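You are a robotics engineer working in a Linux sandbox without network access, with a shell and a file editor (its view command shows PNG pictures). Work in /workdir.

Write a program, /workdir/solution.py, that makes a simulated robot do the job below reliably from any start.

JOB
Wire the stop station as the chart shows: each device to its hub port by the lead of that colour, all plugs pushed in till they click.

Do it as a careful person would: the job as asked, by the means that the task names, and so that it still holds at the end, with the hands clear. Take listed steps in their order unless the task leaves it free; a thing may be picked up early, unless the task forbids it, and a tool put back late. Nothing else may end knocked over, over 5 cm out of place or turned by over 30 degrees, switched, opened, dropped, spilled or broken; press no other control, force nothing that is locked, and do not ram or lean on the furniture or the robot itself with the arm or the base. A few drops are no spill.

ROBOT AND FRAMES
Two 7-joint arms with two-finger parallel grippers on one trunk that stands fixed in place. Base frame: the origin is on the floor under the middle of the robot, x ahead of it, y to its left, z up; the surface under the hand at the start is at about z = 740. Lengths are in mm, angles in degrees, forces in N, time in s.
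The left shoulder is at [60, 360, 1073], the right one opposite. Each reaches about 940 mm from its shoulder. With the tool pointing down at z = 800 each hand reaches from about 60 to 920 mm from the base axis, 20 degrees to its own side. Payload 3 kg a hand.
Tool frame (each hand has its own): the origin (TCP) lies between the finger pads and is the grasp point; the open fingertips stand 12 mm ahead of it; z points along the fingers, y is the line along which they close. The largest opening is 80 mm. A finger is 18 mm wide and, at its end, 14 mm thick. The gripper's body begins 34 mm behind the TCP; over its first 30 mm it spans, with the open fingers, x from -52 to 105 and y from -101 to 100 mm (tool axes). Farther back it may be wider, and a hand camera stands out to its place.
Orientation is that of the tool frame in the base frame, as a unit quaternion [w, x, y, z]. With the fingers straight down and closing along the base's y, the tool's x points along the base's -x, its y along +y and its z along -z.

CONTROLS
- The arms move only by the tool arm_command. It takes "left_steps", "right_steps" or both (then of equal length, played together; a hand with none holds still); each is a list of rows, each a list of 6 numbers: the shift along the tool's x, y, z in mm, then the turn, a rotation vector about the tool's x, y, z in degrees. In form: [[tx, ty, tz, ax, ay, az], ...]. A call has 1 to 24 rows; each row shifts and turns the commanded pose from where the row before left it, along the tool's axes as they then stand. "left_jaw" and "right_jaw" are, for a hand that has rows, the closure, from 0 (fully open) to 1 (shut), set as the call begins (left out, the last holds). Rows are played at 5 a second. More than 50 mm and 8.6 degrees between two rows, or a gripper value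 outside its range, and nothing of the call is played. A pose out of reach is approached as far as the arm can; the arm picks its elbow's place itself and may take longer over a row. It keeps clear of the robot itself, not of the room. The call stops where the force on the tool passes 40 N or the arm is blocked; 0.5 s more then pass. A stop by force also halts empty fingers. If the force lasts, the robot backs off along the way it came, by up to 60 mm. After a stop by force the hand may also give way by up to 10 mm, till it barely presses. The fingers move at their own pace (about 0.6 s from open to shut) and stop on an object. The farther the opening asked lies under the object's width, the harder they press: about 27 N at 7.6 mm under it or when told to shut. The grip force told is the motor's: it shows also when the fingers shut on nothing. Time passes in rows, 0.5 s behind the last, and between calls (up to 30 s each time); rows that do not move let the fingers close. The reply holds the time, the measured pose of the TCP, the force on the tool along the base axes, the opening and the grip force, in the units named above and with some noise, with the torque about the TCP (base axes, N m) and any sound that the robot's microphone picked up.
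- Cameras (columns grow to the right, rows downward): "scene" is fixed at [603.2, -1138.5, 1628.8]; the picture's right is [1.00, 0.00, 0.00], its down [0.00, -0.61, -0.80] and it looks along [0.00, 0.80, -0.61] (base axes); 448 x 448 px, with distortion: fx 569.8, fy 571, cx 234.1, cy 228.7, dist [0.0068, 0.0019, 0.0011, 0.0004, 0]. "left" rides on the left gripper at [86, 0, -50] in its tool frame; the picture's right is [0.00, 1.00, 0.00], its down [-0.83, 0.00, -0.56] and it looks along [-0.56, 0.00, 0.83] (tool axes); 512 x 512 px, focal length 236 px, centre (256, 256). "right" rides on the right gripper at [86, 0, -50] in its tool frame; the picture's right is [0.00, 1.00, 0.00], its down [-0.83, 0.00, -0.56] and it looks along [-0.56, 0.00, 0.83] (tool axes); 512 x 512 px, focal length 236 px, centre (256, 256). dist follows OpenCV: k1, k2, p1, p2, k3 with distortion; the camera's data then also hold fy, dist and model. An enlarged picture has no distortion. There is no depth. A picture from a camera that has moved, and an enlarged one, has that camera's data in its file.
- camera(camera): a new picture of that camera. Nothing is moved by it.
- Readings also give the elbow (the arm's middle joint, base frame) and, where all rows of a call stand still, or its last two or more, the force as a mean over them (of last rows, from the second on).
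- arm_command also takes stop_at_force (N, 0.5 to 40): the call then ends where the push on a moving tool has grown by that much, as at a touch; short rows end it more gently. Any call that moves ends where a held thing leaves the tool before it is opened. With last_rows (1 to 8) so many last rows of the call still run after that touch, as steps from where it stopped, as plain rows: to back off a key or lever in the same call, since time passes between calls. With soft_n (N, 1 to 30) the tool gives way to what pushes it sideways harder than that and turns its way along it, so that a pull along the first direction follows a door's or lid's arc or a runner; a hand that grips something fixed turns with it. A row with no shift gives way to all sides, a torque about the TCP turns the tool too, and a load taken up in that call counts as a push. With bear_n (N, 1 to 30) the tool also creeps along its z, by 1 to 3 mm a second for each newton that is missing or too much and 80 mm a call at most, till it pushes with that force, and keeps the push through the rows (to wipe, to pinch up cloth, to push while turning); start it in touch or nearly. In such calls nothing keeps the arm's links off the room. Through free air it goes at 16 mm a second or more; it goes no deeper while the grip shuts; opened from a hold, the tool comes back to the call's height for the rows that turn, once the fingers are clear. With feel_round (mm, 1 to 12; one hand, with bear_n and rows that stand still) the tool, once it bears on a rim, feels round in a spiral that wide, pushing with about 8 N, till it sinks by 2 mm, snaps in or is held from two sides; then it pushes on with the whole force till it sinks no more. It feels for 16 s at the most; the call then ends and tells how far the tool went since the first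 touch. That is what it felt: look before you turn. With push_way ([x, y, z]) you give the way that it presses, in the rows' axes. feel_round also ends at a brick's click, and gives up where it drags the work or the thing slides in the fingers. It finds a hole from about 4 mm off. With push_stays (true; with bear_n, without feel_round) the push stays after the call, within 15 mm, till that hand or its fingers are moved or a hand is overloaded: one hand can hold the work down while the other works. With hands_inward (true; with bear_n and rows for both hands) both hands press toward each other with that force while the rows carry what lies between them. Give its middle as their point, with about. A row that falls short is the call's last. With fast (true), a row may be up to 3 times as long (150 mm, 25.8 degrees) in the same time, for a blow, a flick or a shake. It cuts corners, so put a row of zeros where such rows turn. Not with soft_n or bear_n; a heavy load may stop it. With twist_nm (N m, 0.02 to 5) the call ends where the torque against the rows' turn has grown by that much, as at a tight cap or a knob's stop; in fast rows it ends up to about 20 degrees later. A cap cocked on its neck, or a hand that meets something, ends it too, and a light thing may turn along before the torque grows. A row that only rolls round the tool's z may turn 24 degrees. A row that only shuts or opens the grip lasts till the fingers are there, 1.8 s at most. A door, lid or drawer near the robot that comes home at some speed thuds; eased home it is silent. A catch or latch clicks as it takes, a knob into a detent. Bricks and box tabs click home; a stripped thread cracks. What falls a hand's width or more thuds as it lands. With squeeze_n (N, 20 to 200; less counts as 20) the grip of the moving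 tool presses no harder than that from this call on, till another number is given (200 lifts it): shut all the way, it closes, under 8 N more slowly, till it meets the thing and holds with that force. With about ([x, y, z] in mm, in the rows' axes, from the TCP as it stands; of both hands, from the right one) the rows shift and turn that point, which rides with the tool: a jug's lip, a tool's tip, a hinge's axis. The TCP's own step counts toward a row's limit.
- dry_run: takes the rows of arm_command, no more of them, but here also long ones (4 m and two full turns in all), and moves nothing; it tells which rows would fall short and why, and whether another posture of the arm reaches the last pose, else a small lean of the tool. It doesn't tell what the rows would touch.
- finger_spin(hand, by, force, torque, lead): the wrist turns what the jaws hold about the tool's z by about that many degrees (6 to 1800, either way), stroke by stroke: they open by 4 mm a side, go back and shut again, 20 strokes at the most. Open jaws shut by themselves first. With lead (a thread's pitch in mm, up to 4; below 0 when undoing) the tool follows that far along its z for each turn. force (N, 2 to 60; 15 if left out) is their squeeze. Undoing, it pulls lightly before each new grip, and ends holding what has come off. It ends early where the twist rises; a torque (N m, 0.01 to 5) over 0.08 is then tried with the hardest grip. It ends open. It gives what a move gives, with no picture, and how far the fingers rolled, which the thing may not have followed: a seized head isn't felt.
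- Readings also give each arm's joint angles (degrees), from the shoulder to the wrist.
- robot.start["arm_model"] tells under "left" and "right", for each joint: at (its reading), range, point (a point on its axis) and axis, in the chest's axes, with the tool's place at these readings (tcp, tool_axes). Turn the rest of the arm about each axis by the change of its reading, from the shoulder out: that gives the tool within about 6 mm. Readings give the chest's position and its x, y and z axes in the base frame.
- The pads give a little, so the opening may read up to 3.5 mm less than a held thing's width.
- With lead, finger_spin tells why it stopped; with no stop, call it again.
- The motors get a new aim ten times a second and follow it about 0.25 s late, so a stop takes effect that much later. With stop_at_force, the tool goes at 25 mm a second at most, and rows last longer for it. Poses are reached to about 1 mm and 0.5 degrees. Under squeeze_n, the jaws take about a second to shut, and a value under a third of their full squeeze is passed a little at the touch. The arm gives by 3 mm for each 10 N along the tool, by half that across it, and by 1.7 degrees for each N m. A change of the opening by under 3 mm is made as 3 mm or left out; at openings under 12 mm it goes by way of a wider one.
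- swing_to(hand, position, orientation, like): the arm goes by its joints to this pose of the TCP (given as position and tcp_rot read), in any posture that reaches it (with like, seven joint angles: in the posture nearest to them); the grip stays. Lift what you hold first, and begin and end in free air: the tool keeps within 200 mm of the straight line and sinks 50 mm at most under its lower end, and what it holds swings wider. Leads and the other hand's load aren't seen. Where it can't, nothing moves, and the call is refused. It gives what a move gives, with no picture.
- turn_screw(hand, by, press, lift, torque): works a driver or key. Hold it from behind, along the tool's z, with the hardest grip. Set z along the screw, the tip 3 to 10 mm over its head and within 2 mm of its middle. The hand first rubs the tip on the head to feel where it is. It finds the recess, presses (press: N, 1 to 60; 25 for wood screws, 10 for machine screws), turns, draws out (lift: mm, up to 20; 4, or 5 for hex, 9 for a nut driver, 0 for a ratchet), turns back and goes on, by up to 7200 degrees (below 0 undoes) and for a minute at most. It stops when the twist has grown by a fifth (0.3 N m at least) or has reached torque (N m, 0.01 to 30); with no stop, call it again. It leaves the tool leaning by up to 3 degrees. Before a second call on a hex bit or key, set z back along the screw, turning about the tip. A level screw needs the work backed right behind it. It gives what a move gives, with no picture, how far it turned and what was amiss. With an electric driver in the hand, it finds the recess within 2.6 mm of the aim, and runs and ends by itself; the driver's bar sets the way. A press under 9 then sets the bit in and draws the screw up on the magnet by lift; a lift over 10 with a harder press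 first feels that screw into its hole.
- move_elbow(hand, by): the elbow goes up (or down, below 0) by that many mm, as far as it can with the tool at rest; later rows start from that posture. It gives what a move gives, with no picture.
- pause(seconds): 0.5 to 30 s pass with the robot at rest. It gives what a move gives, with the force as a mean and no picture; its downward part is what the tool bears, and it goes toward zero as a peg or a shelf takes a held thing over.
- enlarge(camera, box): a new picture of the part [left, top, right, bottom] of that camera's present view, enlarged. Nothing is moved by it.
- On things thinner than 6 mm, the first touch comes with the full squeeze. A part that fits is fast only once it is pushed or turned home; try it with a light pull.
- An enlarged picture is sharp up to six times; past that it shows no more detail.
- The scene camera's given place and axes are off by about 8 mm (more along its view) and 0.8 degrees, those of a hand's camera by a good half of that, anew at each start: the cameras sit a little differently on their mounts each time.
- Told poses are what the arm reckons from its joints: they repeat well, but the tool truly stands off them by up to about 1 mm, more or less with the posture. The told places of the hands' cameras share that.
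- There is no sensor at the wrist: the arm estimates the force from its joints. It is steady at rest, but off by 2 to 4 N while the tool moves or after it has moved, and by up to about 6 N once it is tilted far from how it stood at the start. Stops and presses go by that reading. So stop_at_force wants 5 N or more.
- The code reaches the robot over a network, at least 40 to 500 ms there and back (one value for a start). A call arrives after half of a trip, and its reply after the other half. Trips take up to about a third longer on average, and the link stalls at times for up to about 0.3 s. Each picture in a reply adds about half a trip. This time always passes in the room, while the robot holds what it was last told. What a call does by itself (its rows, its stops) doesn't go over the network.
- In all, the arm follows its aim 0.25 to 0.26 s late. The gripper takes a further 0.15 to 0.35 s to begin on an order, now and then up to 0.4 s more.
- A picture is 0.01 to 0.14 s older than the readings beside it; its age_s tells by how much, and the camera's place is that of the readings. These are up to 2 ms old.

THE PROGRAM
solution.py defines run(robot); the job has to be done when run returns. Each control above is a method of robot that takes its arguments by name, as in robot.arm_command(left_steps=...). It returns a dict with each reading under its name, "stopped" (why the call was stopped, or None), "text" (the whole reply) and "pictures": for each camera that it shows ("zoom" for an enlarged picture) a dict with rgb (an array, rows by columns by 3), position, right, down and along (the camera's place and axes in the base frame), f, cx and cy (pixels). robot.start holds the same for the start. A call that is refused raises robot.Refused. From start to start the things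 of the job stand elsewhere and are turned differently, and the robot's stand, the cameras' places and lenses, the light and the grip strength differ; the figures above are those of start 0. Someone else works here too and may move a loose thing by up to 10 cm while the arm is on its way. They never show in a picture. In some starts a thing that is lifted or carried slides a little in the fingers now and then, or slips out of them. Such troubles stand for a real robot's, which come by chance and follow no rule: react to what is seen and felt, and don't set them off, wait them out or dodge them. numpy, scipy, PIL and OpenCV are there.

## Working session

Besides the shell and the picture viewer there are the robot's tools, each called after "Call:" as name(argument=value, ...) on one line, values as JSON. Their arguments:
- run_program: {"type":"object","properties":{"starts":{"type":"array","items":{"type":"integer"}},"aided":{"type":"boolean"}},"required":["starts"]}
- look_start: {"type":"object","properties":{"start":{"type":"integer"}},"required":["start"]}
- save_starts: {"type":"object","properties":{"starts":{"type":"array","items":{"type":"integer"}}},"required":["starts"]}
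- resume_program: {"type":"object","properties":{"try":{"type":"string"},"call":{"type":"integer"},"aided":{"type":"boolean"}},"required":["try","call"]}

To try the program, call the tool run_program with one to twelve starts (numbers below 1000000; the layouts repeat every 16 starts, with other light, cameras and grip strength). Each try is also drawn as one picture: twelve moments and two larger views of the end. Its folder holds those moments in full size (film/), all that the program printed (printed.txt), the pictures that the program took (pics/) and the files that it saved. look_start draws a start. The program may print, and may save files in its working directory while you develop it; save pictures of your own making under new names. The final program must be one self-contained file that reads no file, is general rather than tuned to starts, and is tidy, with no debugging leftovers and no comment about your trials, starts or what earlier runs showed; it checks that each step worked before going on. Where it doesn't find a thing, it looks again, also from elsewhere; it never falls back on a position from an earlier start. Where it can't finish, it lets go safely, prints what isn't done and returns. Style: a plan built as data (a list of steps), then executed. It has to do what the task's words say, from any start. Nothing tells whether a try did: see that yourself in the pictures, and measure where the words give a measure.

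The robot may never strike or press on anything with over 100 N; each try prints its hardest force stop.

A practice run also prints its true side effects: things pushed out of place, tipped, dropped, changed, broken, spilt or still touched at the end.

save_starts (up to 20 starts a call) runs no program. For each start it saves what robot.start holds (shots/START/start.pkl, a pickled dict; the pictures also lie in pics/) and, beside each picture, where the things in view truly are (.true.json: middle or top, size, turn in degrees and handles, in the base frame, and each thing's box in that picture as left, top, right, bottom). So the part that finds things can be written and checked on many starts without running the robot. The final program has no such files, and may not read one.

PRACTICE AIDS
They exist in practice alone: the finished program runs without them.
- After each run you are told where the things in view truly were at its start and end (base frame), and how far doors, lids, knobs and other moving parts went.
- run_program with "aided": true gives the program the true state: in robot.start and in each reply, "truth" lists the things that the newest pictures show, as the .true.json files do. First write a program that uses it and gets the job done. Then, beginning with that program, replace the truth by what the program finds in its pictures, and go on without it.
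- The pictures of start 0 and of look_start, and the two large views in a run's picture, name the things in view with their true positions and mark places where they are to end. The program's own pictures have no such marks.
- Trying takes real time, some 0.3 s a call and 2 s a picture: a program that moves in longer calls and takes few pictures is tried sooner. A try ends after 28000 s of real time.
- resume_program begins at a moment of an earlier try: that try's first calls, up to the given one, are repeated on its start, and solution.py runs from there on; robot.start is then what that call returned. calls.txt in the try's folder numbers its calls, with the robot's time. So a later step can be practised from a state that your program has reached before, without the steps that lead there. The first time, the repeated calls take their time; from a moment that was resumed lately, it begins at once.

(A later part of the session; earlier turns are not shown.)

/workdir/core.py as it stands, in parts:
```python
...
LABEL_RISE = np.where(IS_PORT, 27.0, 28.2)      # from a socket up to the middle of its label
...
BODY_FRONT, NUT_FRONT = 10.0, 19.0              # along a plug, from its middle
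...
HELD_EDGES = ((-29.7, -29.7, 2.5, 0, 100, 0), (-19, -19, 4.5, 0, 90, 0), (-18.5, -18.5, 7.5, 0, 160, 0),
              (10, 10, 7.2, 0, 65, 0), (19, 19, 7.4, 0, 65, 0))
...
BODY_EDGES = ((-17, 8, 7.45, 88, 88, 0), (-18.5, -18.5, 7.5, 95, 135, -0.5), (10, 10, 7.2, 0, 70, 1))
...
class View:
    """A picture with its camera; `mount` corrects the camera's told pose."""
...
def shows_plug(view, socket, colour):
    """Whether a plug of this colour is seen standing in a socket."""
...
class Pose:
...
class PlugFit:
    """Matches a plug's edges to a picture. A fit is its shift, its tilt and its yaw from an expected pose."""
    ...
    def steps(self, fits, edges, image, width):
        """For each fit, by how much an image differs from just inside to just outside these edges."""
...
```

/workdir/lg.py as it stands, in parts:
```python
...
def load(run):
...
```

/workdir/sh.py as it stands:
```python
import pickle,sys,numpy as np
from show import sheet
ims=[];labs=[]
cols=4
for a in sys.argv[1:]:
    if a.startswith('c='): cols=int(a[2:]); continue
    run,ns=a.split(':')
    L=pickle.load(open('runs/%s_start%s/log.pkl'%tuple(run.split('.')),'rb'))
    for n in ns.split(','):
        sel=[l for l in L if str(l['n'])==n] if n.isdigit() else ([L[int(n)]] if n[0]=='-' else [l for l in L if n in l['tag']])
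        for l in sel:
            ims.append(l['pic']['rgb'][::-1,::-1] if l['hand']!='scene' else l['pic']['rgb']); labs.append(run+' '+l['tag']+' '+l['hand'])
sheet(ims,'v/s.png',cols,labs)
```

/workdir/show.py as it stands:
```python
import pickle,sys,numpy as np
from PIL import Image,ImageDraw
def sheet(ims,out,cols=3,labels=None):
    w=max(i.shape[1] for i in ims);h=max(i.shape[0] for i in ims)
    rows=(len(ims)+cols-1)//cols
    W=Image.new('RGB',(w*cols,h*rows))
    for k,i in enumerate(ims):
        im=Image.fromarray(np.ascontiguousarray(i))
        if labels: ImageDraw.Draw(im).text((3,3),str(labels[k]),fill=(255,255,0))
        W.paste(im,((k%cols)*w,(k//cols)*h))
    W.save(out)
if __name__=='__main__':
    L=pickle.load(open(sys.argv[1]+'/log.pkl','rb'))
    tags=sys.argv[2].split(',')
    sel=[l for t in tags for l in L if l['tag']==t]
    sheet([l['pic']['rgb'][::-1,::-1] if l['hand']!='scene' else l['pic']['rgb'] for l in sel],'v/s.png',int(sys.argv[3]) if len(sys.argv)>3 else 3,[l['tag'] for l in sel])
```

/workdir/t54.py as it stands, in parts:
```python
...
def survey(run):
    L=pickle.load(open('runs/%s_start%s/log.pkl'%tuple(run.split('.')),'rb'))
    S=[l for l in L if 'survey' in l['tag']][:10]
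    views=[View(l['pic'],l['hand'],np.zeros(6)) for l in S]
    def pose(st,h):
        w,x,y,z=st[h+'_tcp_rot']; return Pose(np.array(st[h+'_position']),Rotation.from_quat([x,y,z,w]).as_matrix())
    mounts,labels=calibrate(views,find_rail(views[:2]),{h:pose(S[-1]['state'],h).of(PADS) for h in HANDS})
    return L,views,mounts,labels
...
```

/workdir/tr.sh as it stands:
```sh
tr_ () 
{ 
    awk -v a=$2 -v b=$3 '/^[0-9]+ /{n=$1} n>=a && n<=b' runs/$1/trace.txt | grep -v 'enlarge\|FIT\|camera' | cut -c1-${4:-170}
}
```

```bash
cd /workdir && grep -l shows_plug t*.py; for f in $(grep -l shows_plug t*.py | tail -1); do cat $f; done; ls -la *.pkl; cat util.py | head -60
```

```text
t58.py
from t54 import *
import glob,inspect as _i,re
np.set_printoptions(precision=2,suppress=True,linewidth=200)
def pose(st,h):
    w,x,y,z=st[h+'_tcp_rot']; return Pose(np.array(st[h+'_position']),Rotation.from_quat([x,y,z,w]).as_matrix())
ns=dict(core.__dict__)
exec(_i.getsource(shows_plug).replace("return shown.all() and","return shown.all() *").replace(".mean() > 0.3",".mean()"),ns)
exec(_i.getsource(find_rail).replace("    if best[0] < 0.3","    return best[0]/len(views)\n    if best[0] < 0.3"),ns)
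SOCK={'yellow':(0,3),'green':(1,5),'red':(7,2),'blue':(8,4),'white':(9,6)}
rail=[];pad=[];cnt=[];ins={c:[] for c in SOCK};empty={c:[] for c in SOCK}
for d in sorted(d for p in('038','042','043','049','051') for d in glob.glob('runs/%s_*'%p)):
    run=d[5:].replace('_start','.')
    L,views,mounts,labels=survey(run); S=[l for l in L if 'survey' in l['tag']][:10]
    rail.append((ns['find_rail'](views[:2]),run))
    for h in HANDS:
        own=[v for v in views if v.hand==h]; b=np.max([v.rgb.max(-1) for v in own],0)
        pad.append((max(np.median(b[v-8:v+8,u-8:u+8]) for u,v in own[-1].project(pose(S[-1]['state'],h).of(PADS)).astype(int))/np.median(b),run))
        cnt.append((sum(label_pixel(v,*l,4) is not None for v in own for l in zip(labels,LABEL_SIZES)),run))
    sockets=labels-np.outer(LABEL_RISE,[0,0,1])
    I=[l for l in L if 'inspect' in l['tag']]
    if len(I)<10: continue
    last=[View(l['pic'],l['hand'],mounts[l['hand']]) for l in I[-2:]]
    first=[View(l['pic'],l['hand'],mounts[l['hand']]) for l in I[:2]]
    for c,ss in SOCK.items():
        for s in ss:
            ins[c].append((max(ns['shows_plug'](v,sockets[s],c) for v in last),run))
            empty[c].append((max(ns['shows_plug'](v,sockets[s],c) for v in first),run))
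f=lambda a:[(round(float(x),2),r) for x,r in a]
print('rail (>0.3)',f(sorted(rail)[:3]));print('pads (<0.55)',f(sorted(pad)[-3:]));print('labels (>=6)',sorted(cnt)[:3])
for c in SOCK: print(c,'seated (>0.3)',f(sorted(ins[c])[:3]),'| empty',f(sorted(e for e in empty[c] if e[0]<0.5)[-2:]))
-rw-r--r-- 1 agent agent       5413 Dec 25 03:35 cal.pkl
-rw-r--r-- 1 agent agent     183507 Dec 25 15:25 first.pkl
-rw-r--r-- 1 agent agent 1321379600 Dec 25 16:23 hang.pkl
-rw-r--r-- 1 agent agent  204695112 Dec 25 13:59 hold.pkl
-rw-r--r-- 1 agent agent  197609288 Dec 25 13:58 hold_old.pkl
-rw-r--r-- 1 agent agent      11353 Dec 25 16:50 r49_0.pkl
-rw-r--r-- 1 agent agent       8123 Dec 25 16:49 r49_1.pkl
-rw-r--r-- 1 agent agent      37519 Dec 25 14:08 r_0.35_28.pkl
-rw-r--r-- 1 agent agent      37519 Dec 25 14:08 r_0.35_55.pkl
import pickle,json,numpy as np
from scipy.spatial.transform import Rotation as Rot
np.set_printoptions(precision=2,suppress=True,linewidth=160)
def qR(q): return Rot.from_quat([q[1],q[2],q[3],q[0]]).as_matrix()
def load(s): return pickle.load(open(f'shots/{s}/start.pkl','rb'))
def truth(s): return json.load(open(f'shots/{s}/pics/000_left.true.json'))['things']
def ray(p,u,v):
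    d=np.array(p['along'])+np.array(p['right'])*(u-p['cx'])/p['f']+np.array(p['down'])*(v-p['cy'])/p.get('fy',p['f'])
    return np.array(p['position'],float),d/np.linalg.norm(d)
def proj(p,X):
    d=np.asarray(X,float)-np.array(p['position'])
    z=d@np.array(p['along'])
    return np.stack([p['cx']+p['f']*(d@np.array(p['right']))/z,p['cy']+p.get('fy',p['f'])*(d@np.array(p['down']))/z],-1)
def tri(rays):
    A=np.zeros((3,3));b=np.zeros(3)
    for o,d in rays:
        M=np.eye(3)-np.outer(d,d);A+=M;b+=M@o
    X=np.linalg.solve(A,b)
    return X,[round(float(np.linalg.norm(np.cross(X-o,d))),2) for o,d in rays]
```

```bash
cd /workdir && cat t54.py | head -30; cat > t60.py <<'E'
from t54 import *
import glob
out={}
for d in sorted(d for p in('038','042','043','049','052') for d in glob.glob('runs/%s_*'%p)):
    run=d[5:].replace('_start','.')
    try: L,views,mounts,labels=survey(run)
    except Exception as e: print(run,e); continue
    I=[l for l in L if 'inspect' in l['tag']]
    out[run]=dict(mounts=mounts,sockets=labels-np.outer(LABEL_RISE,[0,0,1]),I=[dict(n=l['n'],hand=l['hand'],pic=l['pic']) for l in I])
pickle.dump(out,open('insp.pkl','wb'))
print(len(out))
E
time python3 t60.py; ls -la insp.pkl
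```

```text
import pickle,sys,numpy as np,cv2
from PIL import Image
import core
from core import *
core.NOTE=lambda *a:None
def survey(run):
    L=pickle.load(open('runs/%s_start%s/log.pkl'%tuple(run.split('.')),'rb'))
    S=[l for l in L if 'survey' in l['tag']][:10]
    views=[View(l['pic'],l['hand'],np.zeros(6)) for l in S]
    def pose(st,h):
        w,x,y,z=st[h+'_tcp_rot']; return Pose(np.array(st[h+'_position']),Rotation.from_quat([x,y,z,w]).as_matrix())
    mounts,labels=calibrate(views,find_rail(views[:2]),{h:pose(S[-1]['state'],h).of(PADS) for h in HANDS})
    return L,views,mounts,labels
if __name__=='__main__':
    L,views,mounts,labels=survey(sys.argv[1])
    rows=[]
    for i in (0,1,2,7):
        middle,size=labels[i],LABEL_SIZES[i]
        across, down = (np.arange(half, -half, -0.25) for half in size / 2 - 0.8)
        grid = upright_grid(middle[0], middle[1] + across, middle[2] + down)
        whole = [v for v in views if v.clear_of_fingers(grid).all() and v.sample(grid)[1].all()]
        whole.sort(key=lambda v:np.linalg.norm(v.place-middle))
        row=np.zeros((140,1400,3),np.uint8)
        for k,v in enumerate(whole[:6]):
            p=v.sample(grid)[0]; row[:p.shape[0],k*230:k*230+p.shape[1]]=p
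            try:
                t=label_writing([v],middle,size,2-IS_PORT[i])[:,:225]; row[100:132,k*230:k*230+t.shape[1]]=255*t[...,None]
            except Trouble: pass
        rows.append(row)
    Image.fromarray(np.vstack(rows)).save('v/l.png')
56
-rw-r--r-- 1 agent agent 435931843 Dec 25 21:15 insp.pkl
real	2m17.818s
user	2m13.561s
sys	0m5.784s
```

```bash
cd /workdir && cat > t61.py <<'E'
import pickle,sys,numpy as np,cv2,core
from core import *
np.set_printoptions(precision=1,suppress=True,linewidth=200)
D=pickle.load(open('insp.pkl','rb'))
SOCK={'yellow':(0,3),'green':(1,5),'red':(7,2),'blue':(8,4),'white':(9,6)}
SETS={'held':HELD_EDGES,'body':BODY_EDGES,'front':((10,10,7.2,0,65,1),),'rear':((-18.5,-18.5,7.5,95,135,-0.5),),
      'both':((10,10,7.2,0,65,1),(-18.5,-18.5,7.5,95,135,-0.5),(-17,8,7.45,88,88,0))}
fits=np.array([[x,y,0,0,0] for x in np.arange(-12,5,0.25) for y in np.arange(-1.5,1.6,0.5)])
rows=[]
for run,d in D.items():
    views=[View(l['pic'],l['hand'],d['mounts'][l['hand']]) for l in d['I']]
    for k in range(0,len(views),2):
        pair=views[k:k+2]
        if len(pair)<2: continue
        for c,ss in SOCK.items():
            for s in ss:
                sock=d['sockets'][s]
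                seen=[v for v in pair if shows_plug(v,sock,c)]
                if not seen: continue
                v=min(seen,key=lambda v:np.linalg.norm(v.place-sock))
                f=PlugFit(v,Pose(sock-[NUT_FRONT,0,0],np.eye(3)))
                r=[]
                for name,E in SETS.items():
                    e=np.linalg.norm(f.steps(fits,E,f.image,0.6),axis=-1).mean(1)
                    r.append(fits[e.argmax(),0])
                rows.append((run,d['I'][k]['n'],c,s,v.place[1]-sock[1],*r))
pickle.dump(rows,open('depth.pkl','wb'))
A=np.array([r[5:] for r in rows]); C=np.array([r[2] for r in rows])
for c in SOCK:
    print(c,(C==c).sum())
    for i,n in enumerate(SETS): print('  ',n,np.percentile(A[C==c,i],[0,1,5,25,50,75,95,99,100]))
for r in rows:
    if r[0]=='052.329' and r[3]==6: print(r)
E
time python3 t61.py
```

```text
yellow 330
   held [-9.2 -1.7 -0.8  0.2  0.8  1.2  2.5  3.7  4.5]
   body [-2.  -1.2 -0.5  0.2  0.8  1.2  2.   2.9  3.5]
   front [-2.5 -1.2 -0.8  0.   0.8  1.2  2.   2.7  3.5]
   rear [0.  0.1 0.8 1.5 2.2 2.8 3.6 3.9 4.5]
   both [-2.2 -1.2 -0.5  0.2  0.8  1.2  2.2  2.9  3.2]
green 296
   held [-9.8 -7.8 -0.3  1.   1.8  2.8  4.5  4.8  4.8]
   body [-3.8 -2.3 -0.3  0.9  1.5  1.8  2.5  3.2  4.8]
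   front [-4.5 -3.2 -2.8  0.8  1.5  2.   2.8  3.3  4.8]
   rear [-6.5 -5.5  0.8  1.5  2.   2.5  3.   3.8  4.2]
   both [-3.8 -2.3 -0.2  1.   1.5  1.8  2.6  3.2  4.8]
red 275
   held [-11.2  -7.5  -0.2   0.8   1.2   2.8   4.1   4.8   4.8]
   body [-1.2 -0.3  0.5  1.2  1.8  2.   2.5  3.3  4.8]
   front [-4.5 -1.4 -0.2  1.   1.5  2.   2.5  3.3  4.8]
   rear [-4.   0.2  1.   1.5  2.   2.2  2.8  3.3  3.8]
   both [-1.2 -0.2  0.5  1.2  1.5  2.   2.5  3.2  4.8]
blue 436
   held [-9.2 -5.   0.2  0.8  1.5  3.   4.5  4.8  4.8]
   body [-0.5  0.2  0.8  1.2  1.8  2.   2.5  3.2  4.2]
   front [-1.  -0.7  0.5  1.2  1.8  2.   2.5  3.2  4. ]
   rear [-0.2  0.6  1.   1.5  2.   2.5  3.   3.5  4.2]
   both [-0.8  0.3  0.8  1.4  1.8  2.   2.5  3.2  4. ]
white 318
   held [-9.5 -9.  -1.2  0.   0.5  1.2  2.   2.2  2.5]
   body [-2.5 -2.  -0.5  0.2  0.8  1.   1.8  2.2  2.5]
   front [-3.  -2.2 -0.8  0.   0.5  1.   1.8  2.   2.2]
   rear [-0.5 -0.2  0.2  1.2  1.8  2.5  4.   4.8  4.8]
   both [-2.2 -1.8 -0.5  0.2  0.8  1.   1.8  2.2  2.2]
('052.329', 237, 'white', 6, np.float64(-106.45246200856418), np.float64(0.5), np.float64(1.0), np.float64(0.5), np.float64(2.5), np.float64(1.0))
('052.329', 240, 'white', 6, np.float64(-186.20762659261362), np.float64(1.25), np.float64(0.5), np.float64(0.0), np.float64(2.25), np.float64(0.75))
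('052.329', 242, 'white', 6, np.float64(-186.30762659261364), np.float64(-0.25), np.float64(0.5), np.float64(0.0), np.float64(2.25), np.float64(0.5))
('052.329', 336, 'white', 6, np.float64(-105.96933415828062), np.float64(-1.5), np.float64(-2.5), np.float64(-2.75), np.float64(-0.25), np.float64(-2.25))
('052.329', 385, 'white', 6, np.float64(-106.94726844411444), np.float64(-1.75), np.float64(-2.5), np.float64(-3.0), np.float64(-0.5), np.float64(-2.25))
('052.329', 436, 'white', 6, np.float64(-105.56979716075021), np.float64(-1.25), np.float64(-2.25), np.float64(-2.5), np.float64(0.0), np.float64(-1.75))
real	0m42.814s
user	0m41.855s
sys	0m0.874s
```

```bash
cd /workdir && cat > t62.py <<'E'
import pickle,numpy as np
from collections import defaultdict
np.set_printoptions(precision=2,suppress=True,linewidth=200)
rows=pickle.load(open('depth.pkl','rb'))
G=defaultdict(list)
for r in rows: G[r[0],r[2],r[3]].append(r)
diffs=[]
for k,g in G.items():
    a=np.array([r[5:] for r in g])
    d=a[1:]-a[0]
    diffs+=list(d)
    if len(d) and (np.abs(d[:,1])>=1).any() or a[0,1]<-0.4: print(k,[r[1] for r in g],'body',a[:,1],'front',a[:,2],'rear',a[:,3])
diffs=np.array(diffs)
for i in range(5): print(np.percentile(diffs[:,i],[0,1,5,25,50,75,95,99,100]))
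E
python3 t62.py
```

```text
('038.80', 'blue', 8) [80, 138, 195, 267] body [2.   3.25 2.   2.25] front [2.   3.   2.25 2.25] rear [2.   4.25 2.75 2.75]
('038.80', 'red', 7) [138, 195, 267] body [3.5 2.5 2.5] front [3.25 2.5  2.75] rear [3.25 2.5  3.25]
('038.81', 'blue', 8) [75, 127, 182, 236, 314] body [1.5  1.25 1.75 1.75 2.5 ] front [0.75 1.25 1.5  1.5  2.5 ] rear [1.5  2.   1.75 2.25 1.75]
('038.81', 'green', 1) [127, 182, 236, 314] body [ 1.   -3.75  1.25  1.25] front [1.25 0.75 1.75 1.75] rear [-6.  -5.5 -5.5  1.5]
('038.81', 'red', 2) [182, 236, 314] body [1.5  1.75 0.5 ] front [1.25 1.75 0.5 ] rear [2. 2. 2.]
('038.82', 'blue', 4) [254, 324] body [1.75 0.75] front [1.5  0.25] rear [2. 2.]
('038.83', 'blue', 8) [75, 131, 191, 265, 339] body [ 1.5  -0.5   1.25 -0.5   1.  ] front [ 1.25 -0.75  1.5  -0.75  1.  ] rear [ 1.25 -0.25  1.5   0.    1.5 ]
('038.83', 'blue', 4) [75, 131, 191, 265, 339] body [2.   1.5  2.   1.   1.75] front [1.75 1.5  2.   1.   1.75] rear [2.5  1.75 1.25 0.5  1.75]
('038.83', 'white', 9) [131, 191, 265, 339] body [-2.    0.25 -1.25  0.  ] front [-2.    0.5  -1.75  0.25] rear [-0.5   1.5   0.25  4.5 ]
('038.83', 'white', 6) [131, 191, 265, 339] body [-1.75  0.   -1.25 -0.25] front [-2.25  0.   -2.   -0.25] rear [-0.25  1.25  0.    1.25]
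('038.83', 'red', 2) [265, 339] body [-0.5   1.75] front [-0.75  1.5 ] rear [1.25 1.5 ]
('038.84', 'yellow', 0) [196, 266, 323] body [ 0.75 -0.25  0.  ] front [ 0.25 -0.5  -0.5 ] rear [2.25 1.5  2.25]
('038.85', 'blue', 8) [75, 135, 189, 260, 344] body [0.5  2.5  1.75 2.   1.75] front [-0.5   2.5   1.5   1.75  1.25] rear [2.   2.5  2.25 2.   1.75]
('038.85', 'blue', 4) [75, 135, 189, 260, 344] body [1.5  4.25 1.   3.25 1.25] front [1.75 4.   1.   3.25 1.5 ] rear [2.75 2.25 1.25 3.25 1.75]
('038.85', 'green', 1) [135, 189, 260, 344] body [4.75 1.25 3.25 1.25] front [ 4.75 -3.    3.75  1.25] rear [4.25 1.   3.   2.5 ]
('038.85', 'yellow', 0) [260, 344] body [ 2.25 -0.5 ] front [ 2.25 -0.5 ] rear [4.25 2.5 ]
('038.85', 'yellow', 3) [260, 344] body [3.   0.25] front [ 2.75 -0.25] rear [4.5 2. ]
('038.87', 'red', 2) [130, 182, 254, 379] body [1.75 1.75 1.25 0.75] front [1.75 1.75 0.75 0.  ] rear [2.75 2.   1.25 2.  ]
('038.87', 'green', 1) [182, 254, 379] body [-3.25  1.25  1.5 ] front [-2.75 -3.25  2.  ] rear [-6.5   2.    1.75]
('038.88', 'blue', 4) [75, 126, 181, 254, 336] body [1.75 3.25 2.25 2.   1.5 ] front [1.5  2.75 2.   2.   1.5 ] rear [1.75 2.75 1.75 2.25 2.5 ]
('038.88', 'green', 1) [126, 181, 254, 336] body [2.75 0.75 1.   1.75] front [ 2.75 -0.25  1.    2.  ] rear [3.   2.75 2.25 2.75]
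('038.89', 'blue', 8) [140, 202, 254, 552] body [2.5 2.  2.  1.5] front [2.25 1.75 1.5  1.5 ] rear [2.5  2.75 3.   0.75]
('038.90', 'red', 2) [86, 141, 193, 271, 345] body [1.75 1.75 1.   1.25 0.75] front [1.75 1.5  1.   1.25 1.  ] rear [2.5 2.  1.  1.5 1. ]
('038.90', 'yellow', 0) [141, 193, 271, 345] body [ 0.25 -0.25 -1.25 -0.75] front [ 0.25 -0.5  -1.25 -0.75] rear [1.75 1.75 2.5  1.75]
('038.90', 'green', 5) [193, 271, 345] body [0.25 1.75 2.  ] front [-0.5   2.    2.25] rear [2.25 2.   2.  ]
('038.98', 'green', 1) [76, 127, 202, 273, 345] body [2.5  2.5  2.5  0.75 1.5 ] front [-2.5   2.5   2.5   0.5   1.25] rear [2.75 2.75 2.75 2.   2.25]
('038.98', 'yellow', 0) [127, 202, 273, 345] body [0.75 1.25 2.   2.  ] front [0.5  1.25 2.5  2.  ] rear [3.75 2.5  3.   3.75]
('042.100', 'blue', 8) [75, 125, 177, 230, 301] body [2.   0.5  1.75 1.   2.  ] front [ 1.5  -0.75  1.75  1.    1.75] rear [1.75 2.25 1.5  1.5  1.75]
('042.100', 'blue', 4) [75, 125, 177, 230, 301] body [1.5  1.75 2.   0.75 2.5 ] front [1.5  1.75 2.   1.25 2.25] rear [1.75 2.25 1.75 1.75 3.5 ]
('042.100', 'white', 9) [125, 177, 230, 301] body [ 0.75  0.5  -0.25  0.5 ] front [ 1.    0.5  -0.25  0.5 ] rear [3.   2.75 0.25 1.  ]
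('042.100', 'green', 1) [177, 230, 301] body [2.   1.25 3.25] front [ 2.5  -3.25  3.25] rear [2.25 2.25 3.75]
('042.100', 'green', 5) [177, 230, 301] body [1.5 1.  0. ] front [ 1.5   1.25 -0.5 ] rear [2.   2.5  2.75]
('042.100', 'red', 2) [230, 301] body [1.5 3.5] front [1.25 3.5 ] rear [1.75 3.  ]
('042.101', 'blue', 8) [87, 149, 200, 280, 330] body [2.   2.25 1.   1.5  1.5 ] front [1.75 2.25 0.75 1.5  1.5 ] rear [1.5  1.75 0.75 2.   1.5 ]
('042.101', 'green', 5) [149, 200, 280, 330] body [2.   0.75 2.25 2.  ] front [2.25 1.25 2.75 2.  ] rear [2.25 2.   2.75 2.  ]
('042.101', 'red', 2) [200, 280, 330] body [0.25 1.5  1.75] front [0.25 1.5  2.  ] rear [1.  1.5 2. ]
('042.102', 'green', 5) [184, 275, 356] body [0.   1.5  1.75] front [-0.75  1.5   2.  ] rear [2. 2. 2.]
('042.103', 'blue', 8) [89, 140, 265, 337, 388] body [2.75 2.   2.25 2.   1.5 ] front [2.5  2.25 2.25 1.75 1.5 ] rear [2.75 2.25 2.75 2.   1.25]
('042.103', 'red', 2) [140, 265, 337, 388] body [2.  1.5 1.  2. ] front [1.5  1.5  1.   1.75] rear [2.   2.25 1.5  1.25]
('042.104', 'blue', 4) [75, 126, 177, 227, 278] body [1.25 1.25 2.25 1.25 2.  ] front [1.   1.25 2.   1.25 2.  ] rear [2.5  1.75 2.25 2.25 2.25]
('042.104', 'green', 1) [126, 177, 227, 278] body [-0.5   1.5   1.    1.25] front [-1.75  2.    1.25  1.5 ] rear [1.   1.25 1.5  2.25]
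('042.104', 'red', 7) [177, 227, 278] body [1.75 2.25 0.75] front [1.75 1.75 0.5 ] rear [1.75 1.75 1.75]
('042.105', 'red', 2) [127, 199, 279, 332] body [1.5  0.5  0.75 0.5 ] front [1.5  0.5  1.   0.25] rear [1.   1.   1.5  1.25]
('042.106', 'blue', 4) [126, 184, 234, 296] body [2.25 2.75 3.   0.75] front [2.   2.5  2.75 0.5 ] rear [3.25 2.75 1.75 2.75]
('042.106', 'green', 5) [234, 296] body [0.25 2.  ] front [0. 2.] rear [3.25 2.75]
('042.114', 'blue', 8) [136, 188, 259, 329] body [1.75 1.5  1.5  0.75] front [1.75 1.25 1.25 0.75] rear [2.5  1.   1.25 2.25]
('042.114', 'green', 1) [188, 259, 329] body [1.75 0.75 0.  ] front [ 2.    0.   -2.75] rear [1.5  1.75 1.25]
('042.114', 'green', 5) [188, 259, 329] body [1.5  1.25 0.  ] front [ 2.25  1.5  -0.5 ] rear [2.25 1.5  1.25]
('042.96', 'yellow', 0) [127, 177, 247, 298, 356] body [0.25 0.75 0.75 1.5  1.25] front [0.25 0.75 0.5  1.5  1.25] rear [3.   2.75 3.   3.5  3.25]
('042.96', 'blue', 8) [177, 247, 298, 356] body [0.25 2.25 2.25 1.75] front [-0.5   2.    2.25  1.5 ] rear [2.75 2.5  1.5  2.5 ]
('042.96', 'blue', 4) [177, 247, 298, 356] body [2.5 1.5 2.  2. ] front [2.25 2.   1.5  1.75] rear [3.   2.25 2.25 2.5 ]
('042.96', 'white', 6) [247, 298, 356] body [1.75 0.75 1.25] front [1.   0.25 0.75] rear [2. 2. 2.]
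('042.96', 'green', 1) [298, 356] body [-2.25 -1.5 ] front [-2.5 -3. ] rear [4.25 3.25]
('042.97', 'green', 1) [143, 194, 267, 317] body [0.5  1.25 1.5  1.25] front [1.  1.5 1.5 1.5] rear [0.5  1.75 1.75 1.75]
('042.97', 'green', 5) [143, 194, 267, 317] body [1.25 1.25 0.25 0.5 ] front [ 1.25  1.25 -0.25  0.  ] rear [1.75 2.75 1.   1.75]
('042.97', 'red', 7) [194, 267, 317] body [1.5  0.75 0.5 ] front [1.25 0.75 0.  ] rear [2.5  2.   1.75]
('042.97', 'red', 2) [194, 267, 317] body [0.75 1.5  1.75] front [0.75 1.5  1.75] rear [2.5  2.   2.25]
('042.97', 'white', 6) [267, 317] body [0. 1.] front [-0.5  0.5] rear [1.75 2.  ]
('042.99', 'white', 9) [85, 149, 223, 294, 367] body [2.25 1.25 1.5  0.5  1.75] front [2.25 1.   1.25 0.75 1.5 ] rear [4.75 4.75 2.75 4.5  4.25]
('042.99', 'white', 6) [85, 149, 223, 294, 367] body [1.75 1.25 1.25 0.5  1.25] front [1.75 1.   0.75 0.   1.  ] rear [3.   1.75 2.25 1.   1.75]
('042.99', 'yellow', 0) [149, 223, 294, 367] body [0.   1.25 0.5  0.75] front [-0.25  1.    0.5   0.25] rear [1.75 3.75 2.25 2.75]
('043.108', 'green', 1) [273, 324] body [2.75 1.25] front [ 3.25 -1.75] rear [2.75 1.75]
('043.109', 'red', 2) [79, 136, 207, 263, 340] body [1.75 1.5  1.75 2.75 1.5 ] front [2.   1.25 1.5  2.5  1.75] rear [1.75 1.75 2.75 2.75 1.5 ]
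('043.109', 'blue', 4) [207, 263, 340] body [2.5  1.75 1.5 ] front [2.5 2.  1. ] rear [2.5 1.5 3. ]
('043.110', 'white', 6) [133, 184, 241, 313] body [ 0.5   0.25  0.   -0.75] front [ 0.   -0.25 -0.25 -1.  ] rear [2.   1.25 1.5  1.25]
('043.111', 'red', 2) [132, 219, 269, 343] body [0.75 1.25 1.5  2.75] front [0.5  1.5  1.25 2.75] rear [1.75 2.25 2.5  2.75]
('043.111', 'yellow', 0) [269, 343] body [0.  1.5] front [0.  1.5] rear [2.   3.75]
('043.111', 'yellow', 3) [269, 343] body [0.75 1.75] front [0.5  1.75] rear [3.   3.25]
('043.112', 'blue', 8) [306, 357] body [1.75 0.5 ] front [1.75 0.  ] rear [1.5 1. ]
('043.113', 'blue', 8) [100, 160, 211, 284, 340] body [1.75 2.25 3.25 2.   1.75] front [1.75 2.   3.25 2.   1.5 ] rear [2.   2.   3.   2.75 1.75]
('043.113', 'blue', 4) [100, 160, 211, 284, 340] body [0.75 0.75 0.5  1.   1.75] front [1.   0.75 0.   1.5  1.5 ] rear [1.25 1.5  1.5  1.   1.75]
('043.113', 'green', 1) [160, 211, 284, 340] body [-2.    0.5   0.5   0.25] front [-3.    0.75  0.5   0.25] rear [0.25 0.25 1.   1.5 ]
('043.113', 'green', 5) [160, 211, 284, 340] body [1.25 2.75 1.5  0.75] front [0.75 2.5  0.75 0.25] rear [2.5  3.   2.   1.75]
('043.115', 'yellow', 3) [131, 201, 279, 353] body [1.  0.  0.5 0. ] front [ 1.    0.    0.5  -0.25] rear [1.   1.25 2.   1.75]
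('043.115', 'green', 1) [279, 353] body [ 0.75 -0.5 ] front [ 0.75 -0.5 ] rear [1.75 1.  ]
('043.116', 'blue', 8) [75, 127, 179, 230, 280] body [2.25 2.25 2.   1.25 2.  ] front [1.75 2.25 1.25 1.   2.  ] rear [2.5  2.25 1.75 1.75 2.  ]
('043.116', 'green', 1) [179, 230, 280] body [ 1.75  1.75 -2.25] front [ 1.75 -2.75 -2.75] rear [1.5  2.25 2.  ]
('043.116', 'red', 2) [230, 280] body [1.25 2.25] front [1.5  2.25] rear [2.25 2.5 ]
('043.117', 'blue', 8) [79, 129, 190, 260, 310] body [1.5  1.5  0.25 1.25 1.75] front [ 1.5   1.   -0.25  1.25  1.25] rear [1.75 1.75 1.   1.25 2.  ]
('043.117', 'blue', 4) [79, 129, 190, 260, 310] body [1.25 2.5  0.25 0.   1.75] front [ 1.25  2.25 -0.75 -0.5   1.75] rear [1.5  2.5  1.75 1.25 2.  ]
('043.117', 'green', 5) [129, 190, 260, 310] body [1.25 1.25 1.   0.25] front [ 1.25  1.25  1.   -1.  ] rear [2.25 1.5  2.75 1.25]
('043.118', 'white', 9) [75, 134, 204, 254, 326] body [0.   0.75 1.   0.25 0.5 ] front [0.   1.   0.75 0.   0.75] rear [2.   1.25 1.25 1.5  1.75]
('043.118', 'green', 1) [254, 326] body [1.25 3.  ] front [1.25 2.75] rear [1.5 3.5]
('043.118', 'green', 5) [254, 326] body [1.75 0.75] front [1.5 0.5] rear [2.5  2.75]
('043.119', 'blue', 8) [99, 150, 222, 271, 389] body [2.25 1.75 2.   1.   1.5 ] front [2.25 1.5  2.25 1.   1.25] rear [2.25 2.   2.   1.25 2.25]
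('043.119', 'blue', 4) [99, 150, 222, 271, 389] body [2.   2.   2.   0.75 2.  ] front [2.   2.   2.   0.25 2.  ] rear [2.75 2.5  2.75 2.5  2.25]
('043.130', 'blue', 8) [131, 190, 261, 331] body [2.5  2.75 2.25 1.25] front [2.   2.5  2.5  0.75] rear [1.25 3.5  2.   1.75]
('049.300', 'yellow', 3) [151, 221, 272, 323] body [1.25 2.25 1.25 2.25] front [1.25 1.75 1.   2.25] rear [1.  3.  2.  1.5]
('049.300', 'blue', 4) [221, 272, 323] body [0.75 2.25 2.25] front [0.25 2.25 2.  ] rear [1.75 1.5  2.  ]
('049.322', 'green', 1) [84, 135, 209, 283, 363] body [1.75 2.75 1.75 2.5  1.5 ] front [-2.75  2.5   1.75  2.25  1.5 ] rear [1.75 2.75 2.25 2.75 1.75]
('049.322', 'green', 5) [84, 135, 209, 283, 363] body [2.   1.25 1.25 0.75 0.75] front [1.75 1.25 1.25 0.75 1.  ] rear [1.5  1.25 1.75 1.25 1.  ]
('049.322', 'yellow', 0) [135, 209, 283, 363] body [2.   0.25 1.25 0.5 ] front [1.5  0.   1.   0.25] rear [3.   2.   3.   2.75]
('049.326', 'blue', 4) [196, 256, 318] body [2.   0.25 1.  ] front [2.   0.5  0.75] rear [2.75 0.75 2.  ]
('049.328', 'blue', 8) [75, 135, 194, 244, 329] body [1.75 0.5  1.25 1.5  1.5 ] front [ 1.25 -0.25  1.    1.    1.25] rear [1.75 1.5  1.25 0.75 1.5 ]
('049.328', 'blue', 4) [75, 135, 194, 244, 329] body [2.25 0.5  2.25 1.   2.  ] front [2.25 0.5  2.   1.   1.75] rear [3.25 1.75 3.   2.   2.75]
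('049.328', 'green', 1) [135, 194, 244, 329] body [0.75 1.75 0.5  2.  ] front [1.   2.   0.25 1.75] rear [2.25 2.25 2.   2.  ]
('049.328', 'red', 2) [194, 244, 329] body [2.   0.25 1.75] front [ 2.   -0.25  1.75] rear [2.75 0.75 2.  ]
('049.346', 'yellow', 0) [175, 230, 286] body [1.  2.  0.5] front [1.   1.75 0.75] rear [2.5 3.  2.5]
('049.346', 'yellow', 3) [175, 230, 286] body [0.5  2.   1.75] front [0.25 2.   1.75] rear [2.5  2.75 1.75]
('049.352', 'yellow', 0) [102, 154, 224, 278, 336] body [ 1.    1.    0.25 -0.25  0.5 ] front [ 1.25  0.75  0.   -0.25  0.  ] rear [2.25 2.   2.25 1.25 2.5 ]
('049.352', 'blue', 4) [154, 224, 278, 336] body [2.   2.25 0.   1.75] front [ 2.25  2.   -1.    1.75] rear [2.  2.5 0.5 1. ]
('049.352', 'green', 1) [278, 336] body [0.75 2.25] front [0.75 2.25] rear [1. 2.]
('049.366', 'red', 2) [189, 261, 331] body [1.75 1.25 0.  ] front [ 1.5   1.25 -0.75] rear [1.25 2.   1.25]
('049.373', 'green', 1) [125, 186, 258, 308] body [ 1.75  1.75  0.   -1.25] front [ 2.25  1.75 -1.75 -1.5 ] rear [2.   1.75 1.75 1.75]
('049.375', 'red', 7) [132, 251, 321, 371] body [1.5  2.   2.25 0.5 ] front [ 1.5   2.    2.25 -0.5 ] rear [2.25 2.25 2.5  0.75]
('049.375', 'red', 2) [132, 251, 321, 371] body [ 1.25 -0.25  1.25  1.5 ] front [ 1.25 -0.75  1.25  1.25] rear [2.5  2.5  1.25 1.75]
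('049.375', 'yellow', 3) [251, 321, 371] body [1.25 1.25 2.25] front [0.75 1.   2.  ] rear [2.   2.25 2.5 ]
('049.375', 'white', 6) [321, 371] body [1.5  0.25] front [1.  0.5] rear [1.5 1.5]
('049.377', 'yellow', 0) [75, 126, 186, 254, 306] body [ 0.5   0.25  0.25 -0.75  0.  ] front [ 0.25 -0.5  -0.25 -1.   -0.25] rear [2.5  3.   2.75 2.5  3.  ]
('049.377', 'yellow', 3) [75, 126, 186, 254, 306] body [ 0.25  0.25  0.25 -1.   -0.25] front [-0.25  0.25 -0.25 -1.25 -0.5 ] rear [2.75 2.   2.25 0.75 1.  ]
('049.377', 'red', 2) [186, 254, 306] body [1.5  0.25 1.  ] front [ 0.75 -0.25  0.5 ] rear [1.75 2.25 2.25]
('052.310', 'white', 9) [90, 140, 214, 264, 347] body [0.25 0.5  1.25 0.75 0.  ] front [ 0.75  0.5   1.    1.   -0.25] rear [0.75 1.25 1.   1.   1.25]
('052.310', 'white', 6) [90, 140, 214, 264, 347] body [-0.25  0.5   0.75  0.5   0.  ] front [-0.25  0.    0.25  0.   -0.25] rear [0.25 1.   2.5  1.75 0.75]
('052.310', 'blue', 8) [214, 264, 347] body [1.25 2.25 2.  ] front [1.  2.  1.5] rear [2.5  2.25 1.75]
('052.313', 'yellow', 0) [123, 174, 225, 285, 366] body [-1.   -2.   -1.25  3.5  -1.5 ] front [-1.  -2.5 -2.   3.5 -1.5] rear [0.25 0.   0.25 3.75 0.  ]
('052.313', 'yellow', 3) [123, 174, 225, 285, 366] body [-0.25 -1.25  0.25  3.25 -1.75] front [-0.25 -1.25  0.25  3.25 -1.25] rear [0.25 0.5  1.75 1.   0.  ]
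('052.313', 'red', 2) [174, 225, 285, 366] body [0.25 2.25 4.75 0.5 ] front [ 0.25  2.    4.75 -4.5 ] rear [0.25 1.5  2.25 0.5 ]
('052.313', 'white', 9) [225, 285, 366] body [0.75 1.75 1.  ] front [0.75 1.5  0.75] rear [2.5 1.5 1.5]
('052.313', 'green', 1) [285, 366] body [4.75 0.5 ] front [4.75 0.75] rear [4. 1.]
('052.324', 'blue', 4) [90, 140, 193, 252, 302] body [1.75 0.75 1.25 1.   0.5 ] front [1.5  0.5  1.25 1.25 0.25] rear [2.25 2.   2.   1.75 1.  ]
('052.324', 'yellow', 0) [302] body [-0.5] front [-0.75] rear [2.25]
('052.324', 'yellow', 3) [302] body [-1.] front [-1.25] rear [1.25]
('052.329', 'yellow', 3) [95, 146, 237, 240, 242, 336, 385, 436] body [ 1.    0.5   0.25  0.    0.25  1.   -0.25  1.  ] front [ 0.75  0.25  0.   -0.25 -0.25  0.5   0.    1.  ] rear [2.5  2.5  1.5  1.5  1.5  2.75 3.   2.5 ]
('052.329', 'red', 7) [146, 237, 240, 242, 336, 385, 436] body [ 1.   -0.25 -1.25 -1.    1.25  0.75  1.75] front [ 0.5  -0.5  -2.   -1.25  1.5  -0.75  1.25] rear [ 2.5  -4.    0.5   0.75  1.5   2.    2.75]
('052.329', 'white', 9) [237, 240, 242, 336, 385, 436] body [ 0.25  0.    0.   -1.25 -1.   -0.5 ] front [-0.25 -0.25 -0.5  -1.   -0.75 -0.25] rear [1.5  2.25 2.25 0.25 1.75 3.  ]
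('052.329', 'white', 6) [237, 240, 242, 336, 385, 436] body [ 1.    0.5   0.5  -2.5  -2.5  -2.25] front [ 0.5   0.    0.   -2.75 -3.   -2.5 ] rear [ 2.5   2.25  2.25 -0.25 -0.5   0.  ]
('052.347', 'green', 1) [140, 192, 269, 340] body [ 2.25  2.    1.75 -0.75] front [ 2.25  2.5   2.25 -2.  ] rear [1.5 2.5 2.  1. ]
('052.357', 'blue', 4) [97, 149, 200, 250, 301] body [1.   2.   1.5  1.   1.25] front [1.   2.   1.25 1.   1.25] rear [1.25 1.5  1.25 1.5  1.75]
('052.357', 'green', 1) [149, 200, 250, 301] body [-2.25 -0.5  -2.75  2.  ] front [-3.   -2.5  -2.75 -3.  ] rear [2.25 1.25 1.5  1.75]
('052.371', 'yellow', 0) [97, 177, 230, 300, 350] body [1.25 1.   0.5  0.75 0.  ] front [1.75 1.   0.5  0.75 0.  ] rear [2.   2.   2.   3.   1.25]
('052.371', 'blue', 8) [177, 230, 300, 350] body [2.5  1.25 2.5  2.5 ] front [2.   0.75 2.75 2.25] rear [2.25 1.25 2.75 2.  ]
('052.371', 'red', 7) [230, 300, 350] body [1.   2.   1.25] front [1. 1. 1.] rear [1.25 2.25 2.25]
('052.371', 'green', 1) [350] body [-0.75] front [-1.5] rear [2.]
('052.396', 'white', 6) [101, 174, 244, 297, 355] body [-1.25 -0.5  -1.   -0.75 -0.25] front [-1.25 -1.   -1.25 -1.25 -0.75] rear [-0.25  0.5   0.75  0.25  0.25]
('052.396', 'green', 5) [297, 355] body [2.   0.75] front [2.  0.5] rear [3.25 2.25]
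[-14.    -6.61  -2.75  -0.75   0.     0.75   3.5    9.99  11.5 ]
[-4.75 -2.72 -1.25 -0.5   0.    0.25  1.    2.24  4.75]
[-7.75 -3.73 -1.5  -0.5   0.    0.25  1.5   3.75  6.  ]
[-6.5  -2.25 -1.25 -0.5   0.    0.5   1.25  2.25  8.5 ]
[-5.   -2.73 -1.25 -0.5   0.    0.25  1.    2.24  5.25]
```

```bash
cd /workdir && tail -n 30 e41.py e40.py e39.py e36.py | cut -c1-200; . ./tr.sh; tr_ 052_start324 70 95; sed -n '80,95p' runs/052_start324/calls.txt | cut -c1-150
```

```text
==> e41.py <==


def _all_poses(job):
    out = []
    for k in range(3):
        job.failures = k
        try:
            job.read_labels()
            if k == 0:
                job.read_chart()
                out.append("".join("%s%d%d " % (w.colour[0], w.device, w.port) for w in job.wires))
                cv = [View(l["pic"], l["hand"], job.arms.mounts[l["hand"]]) for l in _LOG[-2:]]
            else:
                out.append([read_rows(v, find_bars(v, job.station.face), job.label_texts) == job.wires for v in cv])
        except Trouble as t:
            out.append("pose %d %s" % (k, t))
    print("PERCEPTION ONLY", *out)
    job.wires = job.wires or [1]


PLAN[1:] = [Stage("x", [_all_poses], lambda job: job.wires, 1)]

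==> e40.py <==
def run(robot):
    arms = Arms.__new__(Arms); arms.robot, arms.state = robot, robot.start
    arms.mounts = {hand: np.zeros(6) for hand in HANDS}
    arms.shoulders = {h: np.array([60, 360 * SIDE[h], 1073.0]) for h in HANDS}
    def show(tag, rep):
        print(tag, rep.get("heard"), rep["right_position"], rep["right_wrist_force"], [t["centre"] for t in rep.get("truth") or [] if t["name"] == "yellow plug"])
    arms.move({"left": hand_pose([480, 520, 1000])})
    seat = plug_pose((725.5, 75), 785)
    arms.move({"right": seat.moved(*(-70 * seat.axes[:, 2]))}, {"right": 26})
    arms.lower("right", seat); show("there", arms.state)
    arms.set_opening("right", 0); show("shut", arms.state)
    show("push", arms.command({"right": np.zeros((12, 6))}, bear_n=26, push_way=seat.axes[0].tolist()))
    arms.move({"right": seat}); show("back", arms.state)
    for i in range(14):
        arms.command({"right": [[*(-0.7 * seat.axes[0]), 0, 0, 0]]}); show("pull", arms.state)
    arms.let_go("right"); show("end", arms.state)

==> e39.py <==
def _init(self, robot):
    self.robot, self.state = robot, robot.start
    self.mounts = {hand: np.zeros(6) for hand in HANDS}
    self.shoulders = {h: np.array([60, 360 * SIDE[h], 1073.0]) for h in HANDS}
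Arms.__init__ = _init
_read = Job.read_chart
def read_chart(self):
    _read(self)
    self.station.wired = [w for w in self.wires if w.colour != "white"]
PLAN[1].steps[0] = read_chart

==> e36.py <==
_shows = shows_plug
_k = [0]
def shows_plug(view, socket, colour):
    seen = _shows(view, socket, colour)
    NOTE("", "SHOWS", view.hand, colour, socket[1].round(), seen)
    return seen and view.place[2] > TABLE + 272
_rest = Job.plug_at_rest
def plug_at_rest(self, hand, place, nose, looks):
    if len(self.station.wired) == 4 and self.holding.get(OTHER[hand]) == PLUG_RADIUS:
        raise Trouble("forced")
    return _rest(self, hand, place, nose, looks)
Job.plug_at_rest = plug_at_rest
PLAN[2].patience = 6
70 t 115.2 l [604.5, 140.8, 1070.1] F [-0.8, -0.4, -0.1] w 13.9   
71 t 128.3 l [647.9, 88.9, 930.3] F [0.5, -1.1, -0.1] w 13.9   
71 t 128.3 r [652.4, -179.8, 865.9] F [-1.8, 3.4, -0.9] w 13.9   
72 t 133.0 l [674.5, 54.7, 837.5] F [-0.2, 0.8, -1.1] w 13.9   
72 t 133.0 r [684.3, -206.0, 838.1] F [-1.4, 1.8, 0.7] w 13.9   
  #  HOLD [13.4 -0.  -9.   0.2  0.2] 69.84168
  # plug_into_device
74 t 135.3 r [684.8, -204.8, 800.9] F [0.0, 1.9, 0.7] w 13.9   
  #  HOLD [ 9.9  0.1 -8.4  0.2 -0.7] 69.48092
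76 t 137.6 r [699.2, -205.4, 792.6] F [-1.7, 2.6, 0.4] w 13.9   
77 t 142.0 r [715.3, -205.1, 793.4] F [-2.5, 0.5, 0.1] w 13.9  stopped in row 4 (right hand): it sank and bears again, or is held from two sides; the commanded pose is no
  # [16.3  0.5 -0. ]
78 t 143.0 r [715.3, -205.2, 793.3] F [-1.5, 0.0, -0.5] w 25.7   
79 t 144.4 r [694.7, -205.2, 859.2] F [0.4, 0.8, -2.4] w 25.7   
80 t 146.8 r [485.2, -386.4, 1000.3] F [0.0, 2.7, -0.8] w 25.7   
  # plug_into_hub
81 t 147.6 l [684.3, 35.4, 832.8] F [-0.2, -0.6, -1.1] w 13.9   
82 t 148.8 l [684.2, 34.5, 801.4] F [-1.0, -1.2, -0.8] w 13.9   
  #  HOLD [13.4 -0.4 -8.7  0.4 -0.4] 69.93235
84 t 150.9 l [694.7, 35.0, 793.6] F [-0.7, -0.6, -0.8] w 13.9   
85 t 155.3 l [714.0, 34.5, 793.7] F [-1.2, 0.0, 0.1] w 13.9  stopped in row 4 (left hand): it sank and bears again, or is held from two sides; the commanded pose is now t
  # [19.  -0.6 -0. ]
86 t 156.5 l [714.0, 34.6, 793.8] F [0.0, -0.5, -0.2] w 26.0   
87 t 157.9 l [692.8, 35.0, 859.3] F [0.4, 0.1, -0.4] w 26.0   
  # inspect
88 t 158.7 l [692.6, 34.9, 890.8] F [0.5, -0.5, -0.6] w 26.0   
89 t 161.7 l [624.9, 145.6, 939.8] F [-0.6, 0.1, 0.6] w 79.9   
89 t 161.7 r [624.3, -154.5, 940.6] F [-0.9, 0.9, -0.3] w 80.1   
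  # choose_lead
92 t 163.5 l [504.6, 237.6, 1039.9] F [0.4, -0.5, -1.2] w 79.9   
92 t 163.5 r [504.9, -203.5, 1039.9] F [0.3, 1.6, -0.5] w 80.1   
95 t 165.9 r [504.6, -203.8, 1040.3] F [0.3, 0.1, 0.7] w 80.1   
  #  yellow 2.2 take left 0.1 tail 0 at [ 612. -184.] -22 plug(620,-188,-22 deg,0.96)
  #  green 13.5 take left 0.1 tail 0 at [641. 392.] 33 plug(648,397,33 deg,0.95)
  #  red 1.4 take right 0.4 tail 0 at [ 565. -332.] -31 plug(573,-337,-31 deg,0.93)
  #  white 1.4 take left 0.0 tail 0 at [615. 216.] -17 plug(623,213,-17 deg,0.93)
  #  WAY white take left 0.0 tail 0 at [615. 216.] -17 plug(623,213,-17 deg,0.93) 
      yellow ['plug(600,-236,-22 deg,0.97)44', 'plug(620,-188,-22 deg,0.96)44'] buried 0
      green ['plug(678,356,32 deg,0.95)42', 'plug(648,397,33 deg,0.95)44'] buried 4
      red ['plug(601,-293,-31 deg,0.95)44', 'plug(573,-337,-31 deg,0.93)44'] buried 0
      white ['plug(623,213,-17 deg,0.93)44', 'plug(591,173,-54 deg,0.91)44'] buried 0
  # take_lead
80 146.8 s arm_command
81 147.6 s arm_command
82 148.8 s arm_command
83 148.9 s enlarge
84 150.9 s arm_command
85 155.3 s arm_command
86 156.5 s arm_command
87 157.9 s arm_command
88 158.7 s arm_command
89 161.7 s arm_command
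90 161.8 s camera
91 161.9 s camera
92 163.5 s arm_command
93 163.6 s camera
94 163.8 s camera
95 165.9 s swing_to
```

```bash
cd /workdir && grep -l "^pull" runs/*/printed.txt; for f in $(grep -l "^pull" runs/*/printed.txt); do cat $f; done; ls -d runs/04[0-9]*| grep -v '04[239]'
```

```text
runs/041_start80/printed.txt
there None [716.6, 74.7, 792.6] [1.2, 1.9, -1.7] [[726.0, 274.0, 785.0], [725.0, 75.0, 786.0]]
shut None [716.6, 74.8, 792.6] [1.5, 2.5, -1.8] [[726.0, 274.0, 785.0], [725.0, 75.0, 786.0]]
push None [719.2, 75.0, 791.2] [-26.4, -8.0, 3.5] [[726.0, 274.0, 785.0], [727.0, 75.0, 785.0]]
back None [719.2, 74.9, 791.1] [-13.2, -3.9, -1.9] [[726.0, 274.0, 785.0], [727.0, 75.0, 785.0]]
pull None [719.2, 74.9, 791.1] [-13.7, -4.2, -1.7] [[726.0, 274.0, 785.0], [727.0, 75.0, 785.0]]
pull None [719.2, 74.9, 791.1] [-10.5, -3.1, -1.7] [[726.0, 274.0, 785.0], [727.0, 75.0, 785.0]]
pull None [719.2, 74.8, 791.1] [-7.5, -2.0, -2.2] [[726.0, 274.0, 785.0], [727.0, 75.0, 785.0]]
pull None [719.2, 74.8, 791.1] [-4.1, -0.6, -3.1] [[726.0, 274.0, 785.0], [727.0, 75.0, 785.0]]
pull None [719.2, 74.8, 791.1] [-4.4, -0.9, -2.7] [[726.0, 274.0, 785.0], [727.0, 75.0, 785.0]]
pull None [719.2, 74.8, 791.1] [-1.5, 0.4, -3.8] [[726.0, 274.0, 785.0], [727.0, 75.0, 785.0]]
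pull None [719.1, 74.7, 791.1] [0.1, 1.3, -6.1] [[726.0, 274.0, 785.0], [727.0, 75.0, 785.0]]
pull None [719.1, 74.7, 791.1] [-0.5, 1.1, -5.9] [[726.0, 274.0, 785.0], [727.0, 75.0, 785.0]]
pull None [719.1, 74.7, 791.2] [2.1, 1.6, -7.7] [[726.0, 274.0, 785.0], [727.0, 75.0, 785.0]]
pull None [719.1, 74.6, 791.2] [4.1, 2.0, -6.9] [[726.0, 274.0, 785.0], [727.0, 75.0, 785.0]]
pull None [719.1, 74.5, 791.4] [6.8, 2.6, -7.1] [[726.0, 274.0, 785.0], [727.0, 75.0, 785.0]]
pull None [719.1, 74.5, 791.5] [7.2, 3.1, -7.5] [[726.0, 274.0, 785.0], [727.0, 75.0, 785.0]]
pull None [718.9, 74.5, 792.2] [9.6, 3.2, -7.9] [[726.0, 274.0, 785.0], [726.0, 75.0, 785.0]]
pull None [718.4, 74.4, 792.2] [11.7, 4.3, -4.2] [[726.0, 274.0, 785.0], [726.0, 75.0, 785.0]]
end None [690.3, 73.5, 858.9] [1.9, 0.5, -2.7] [[726.0, 274.0, 785.0], [726.0, 75.0, 786.0]]
runs/040_start80
runs/041_start80
```

```bash
cd /workdir && python3 sh.py c=3 052.329:150,154,160,161,165,166
```

```text
(no output)
```

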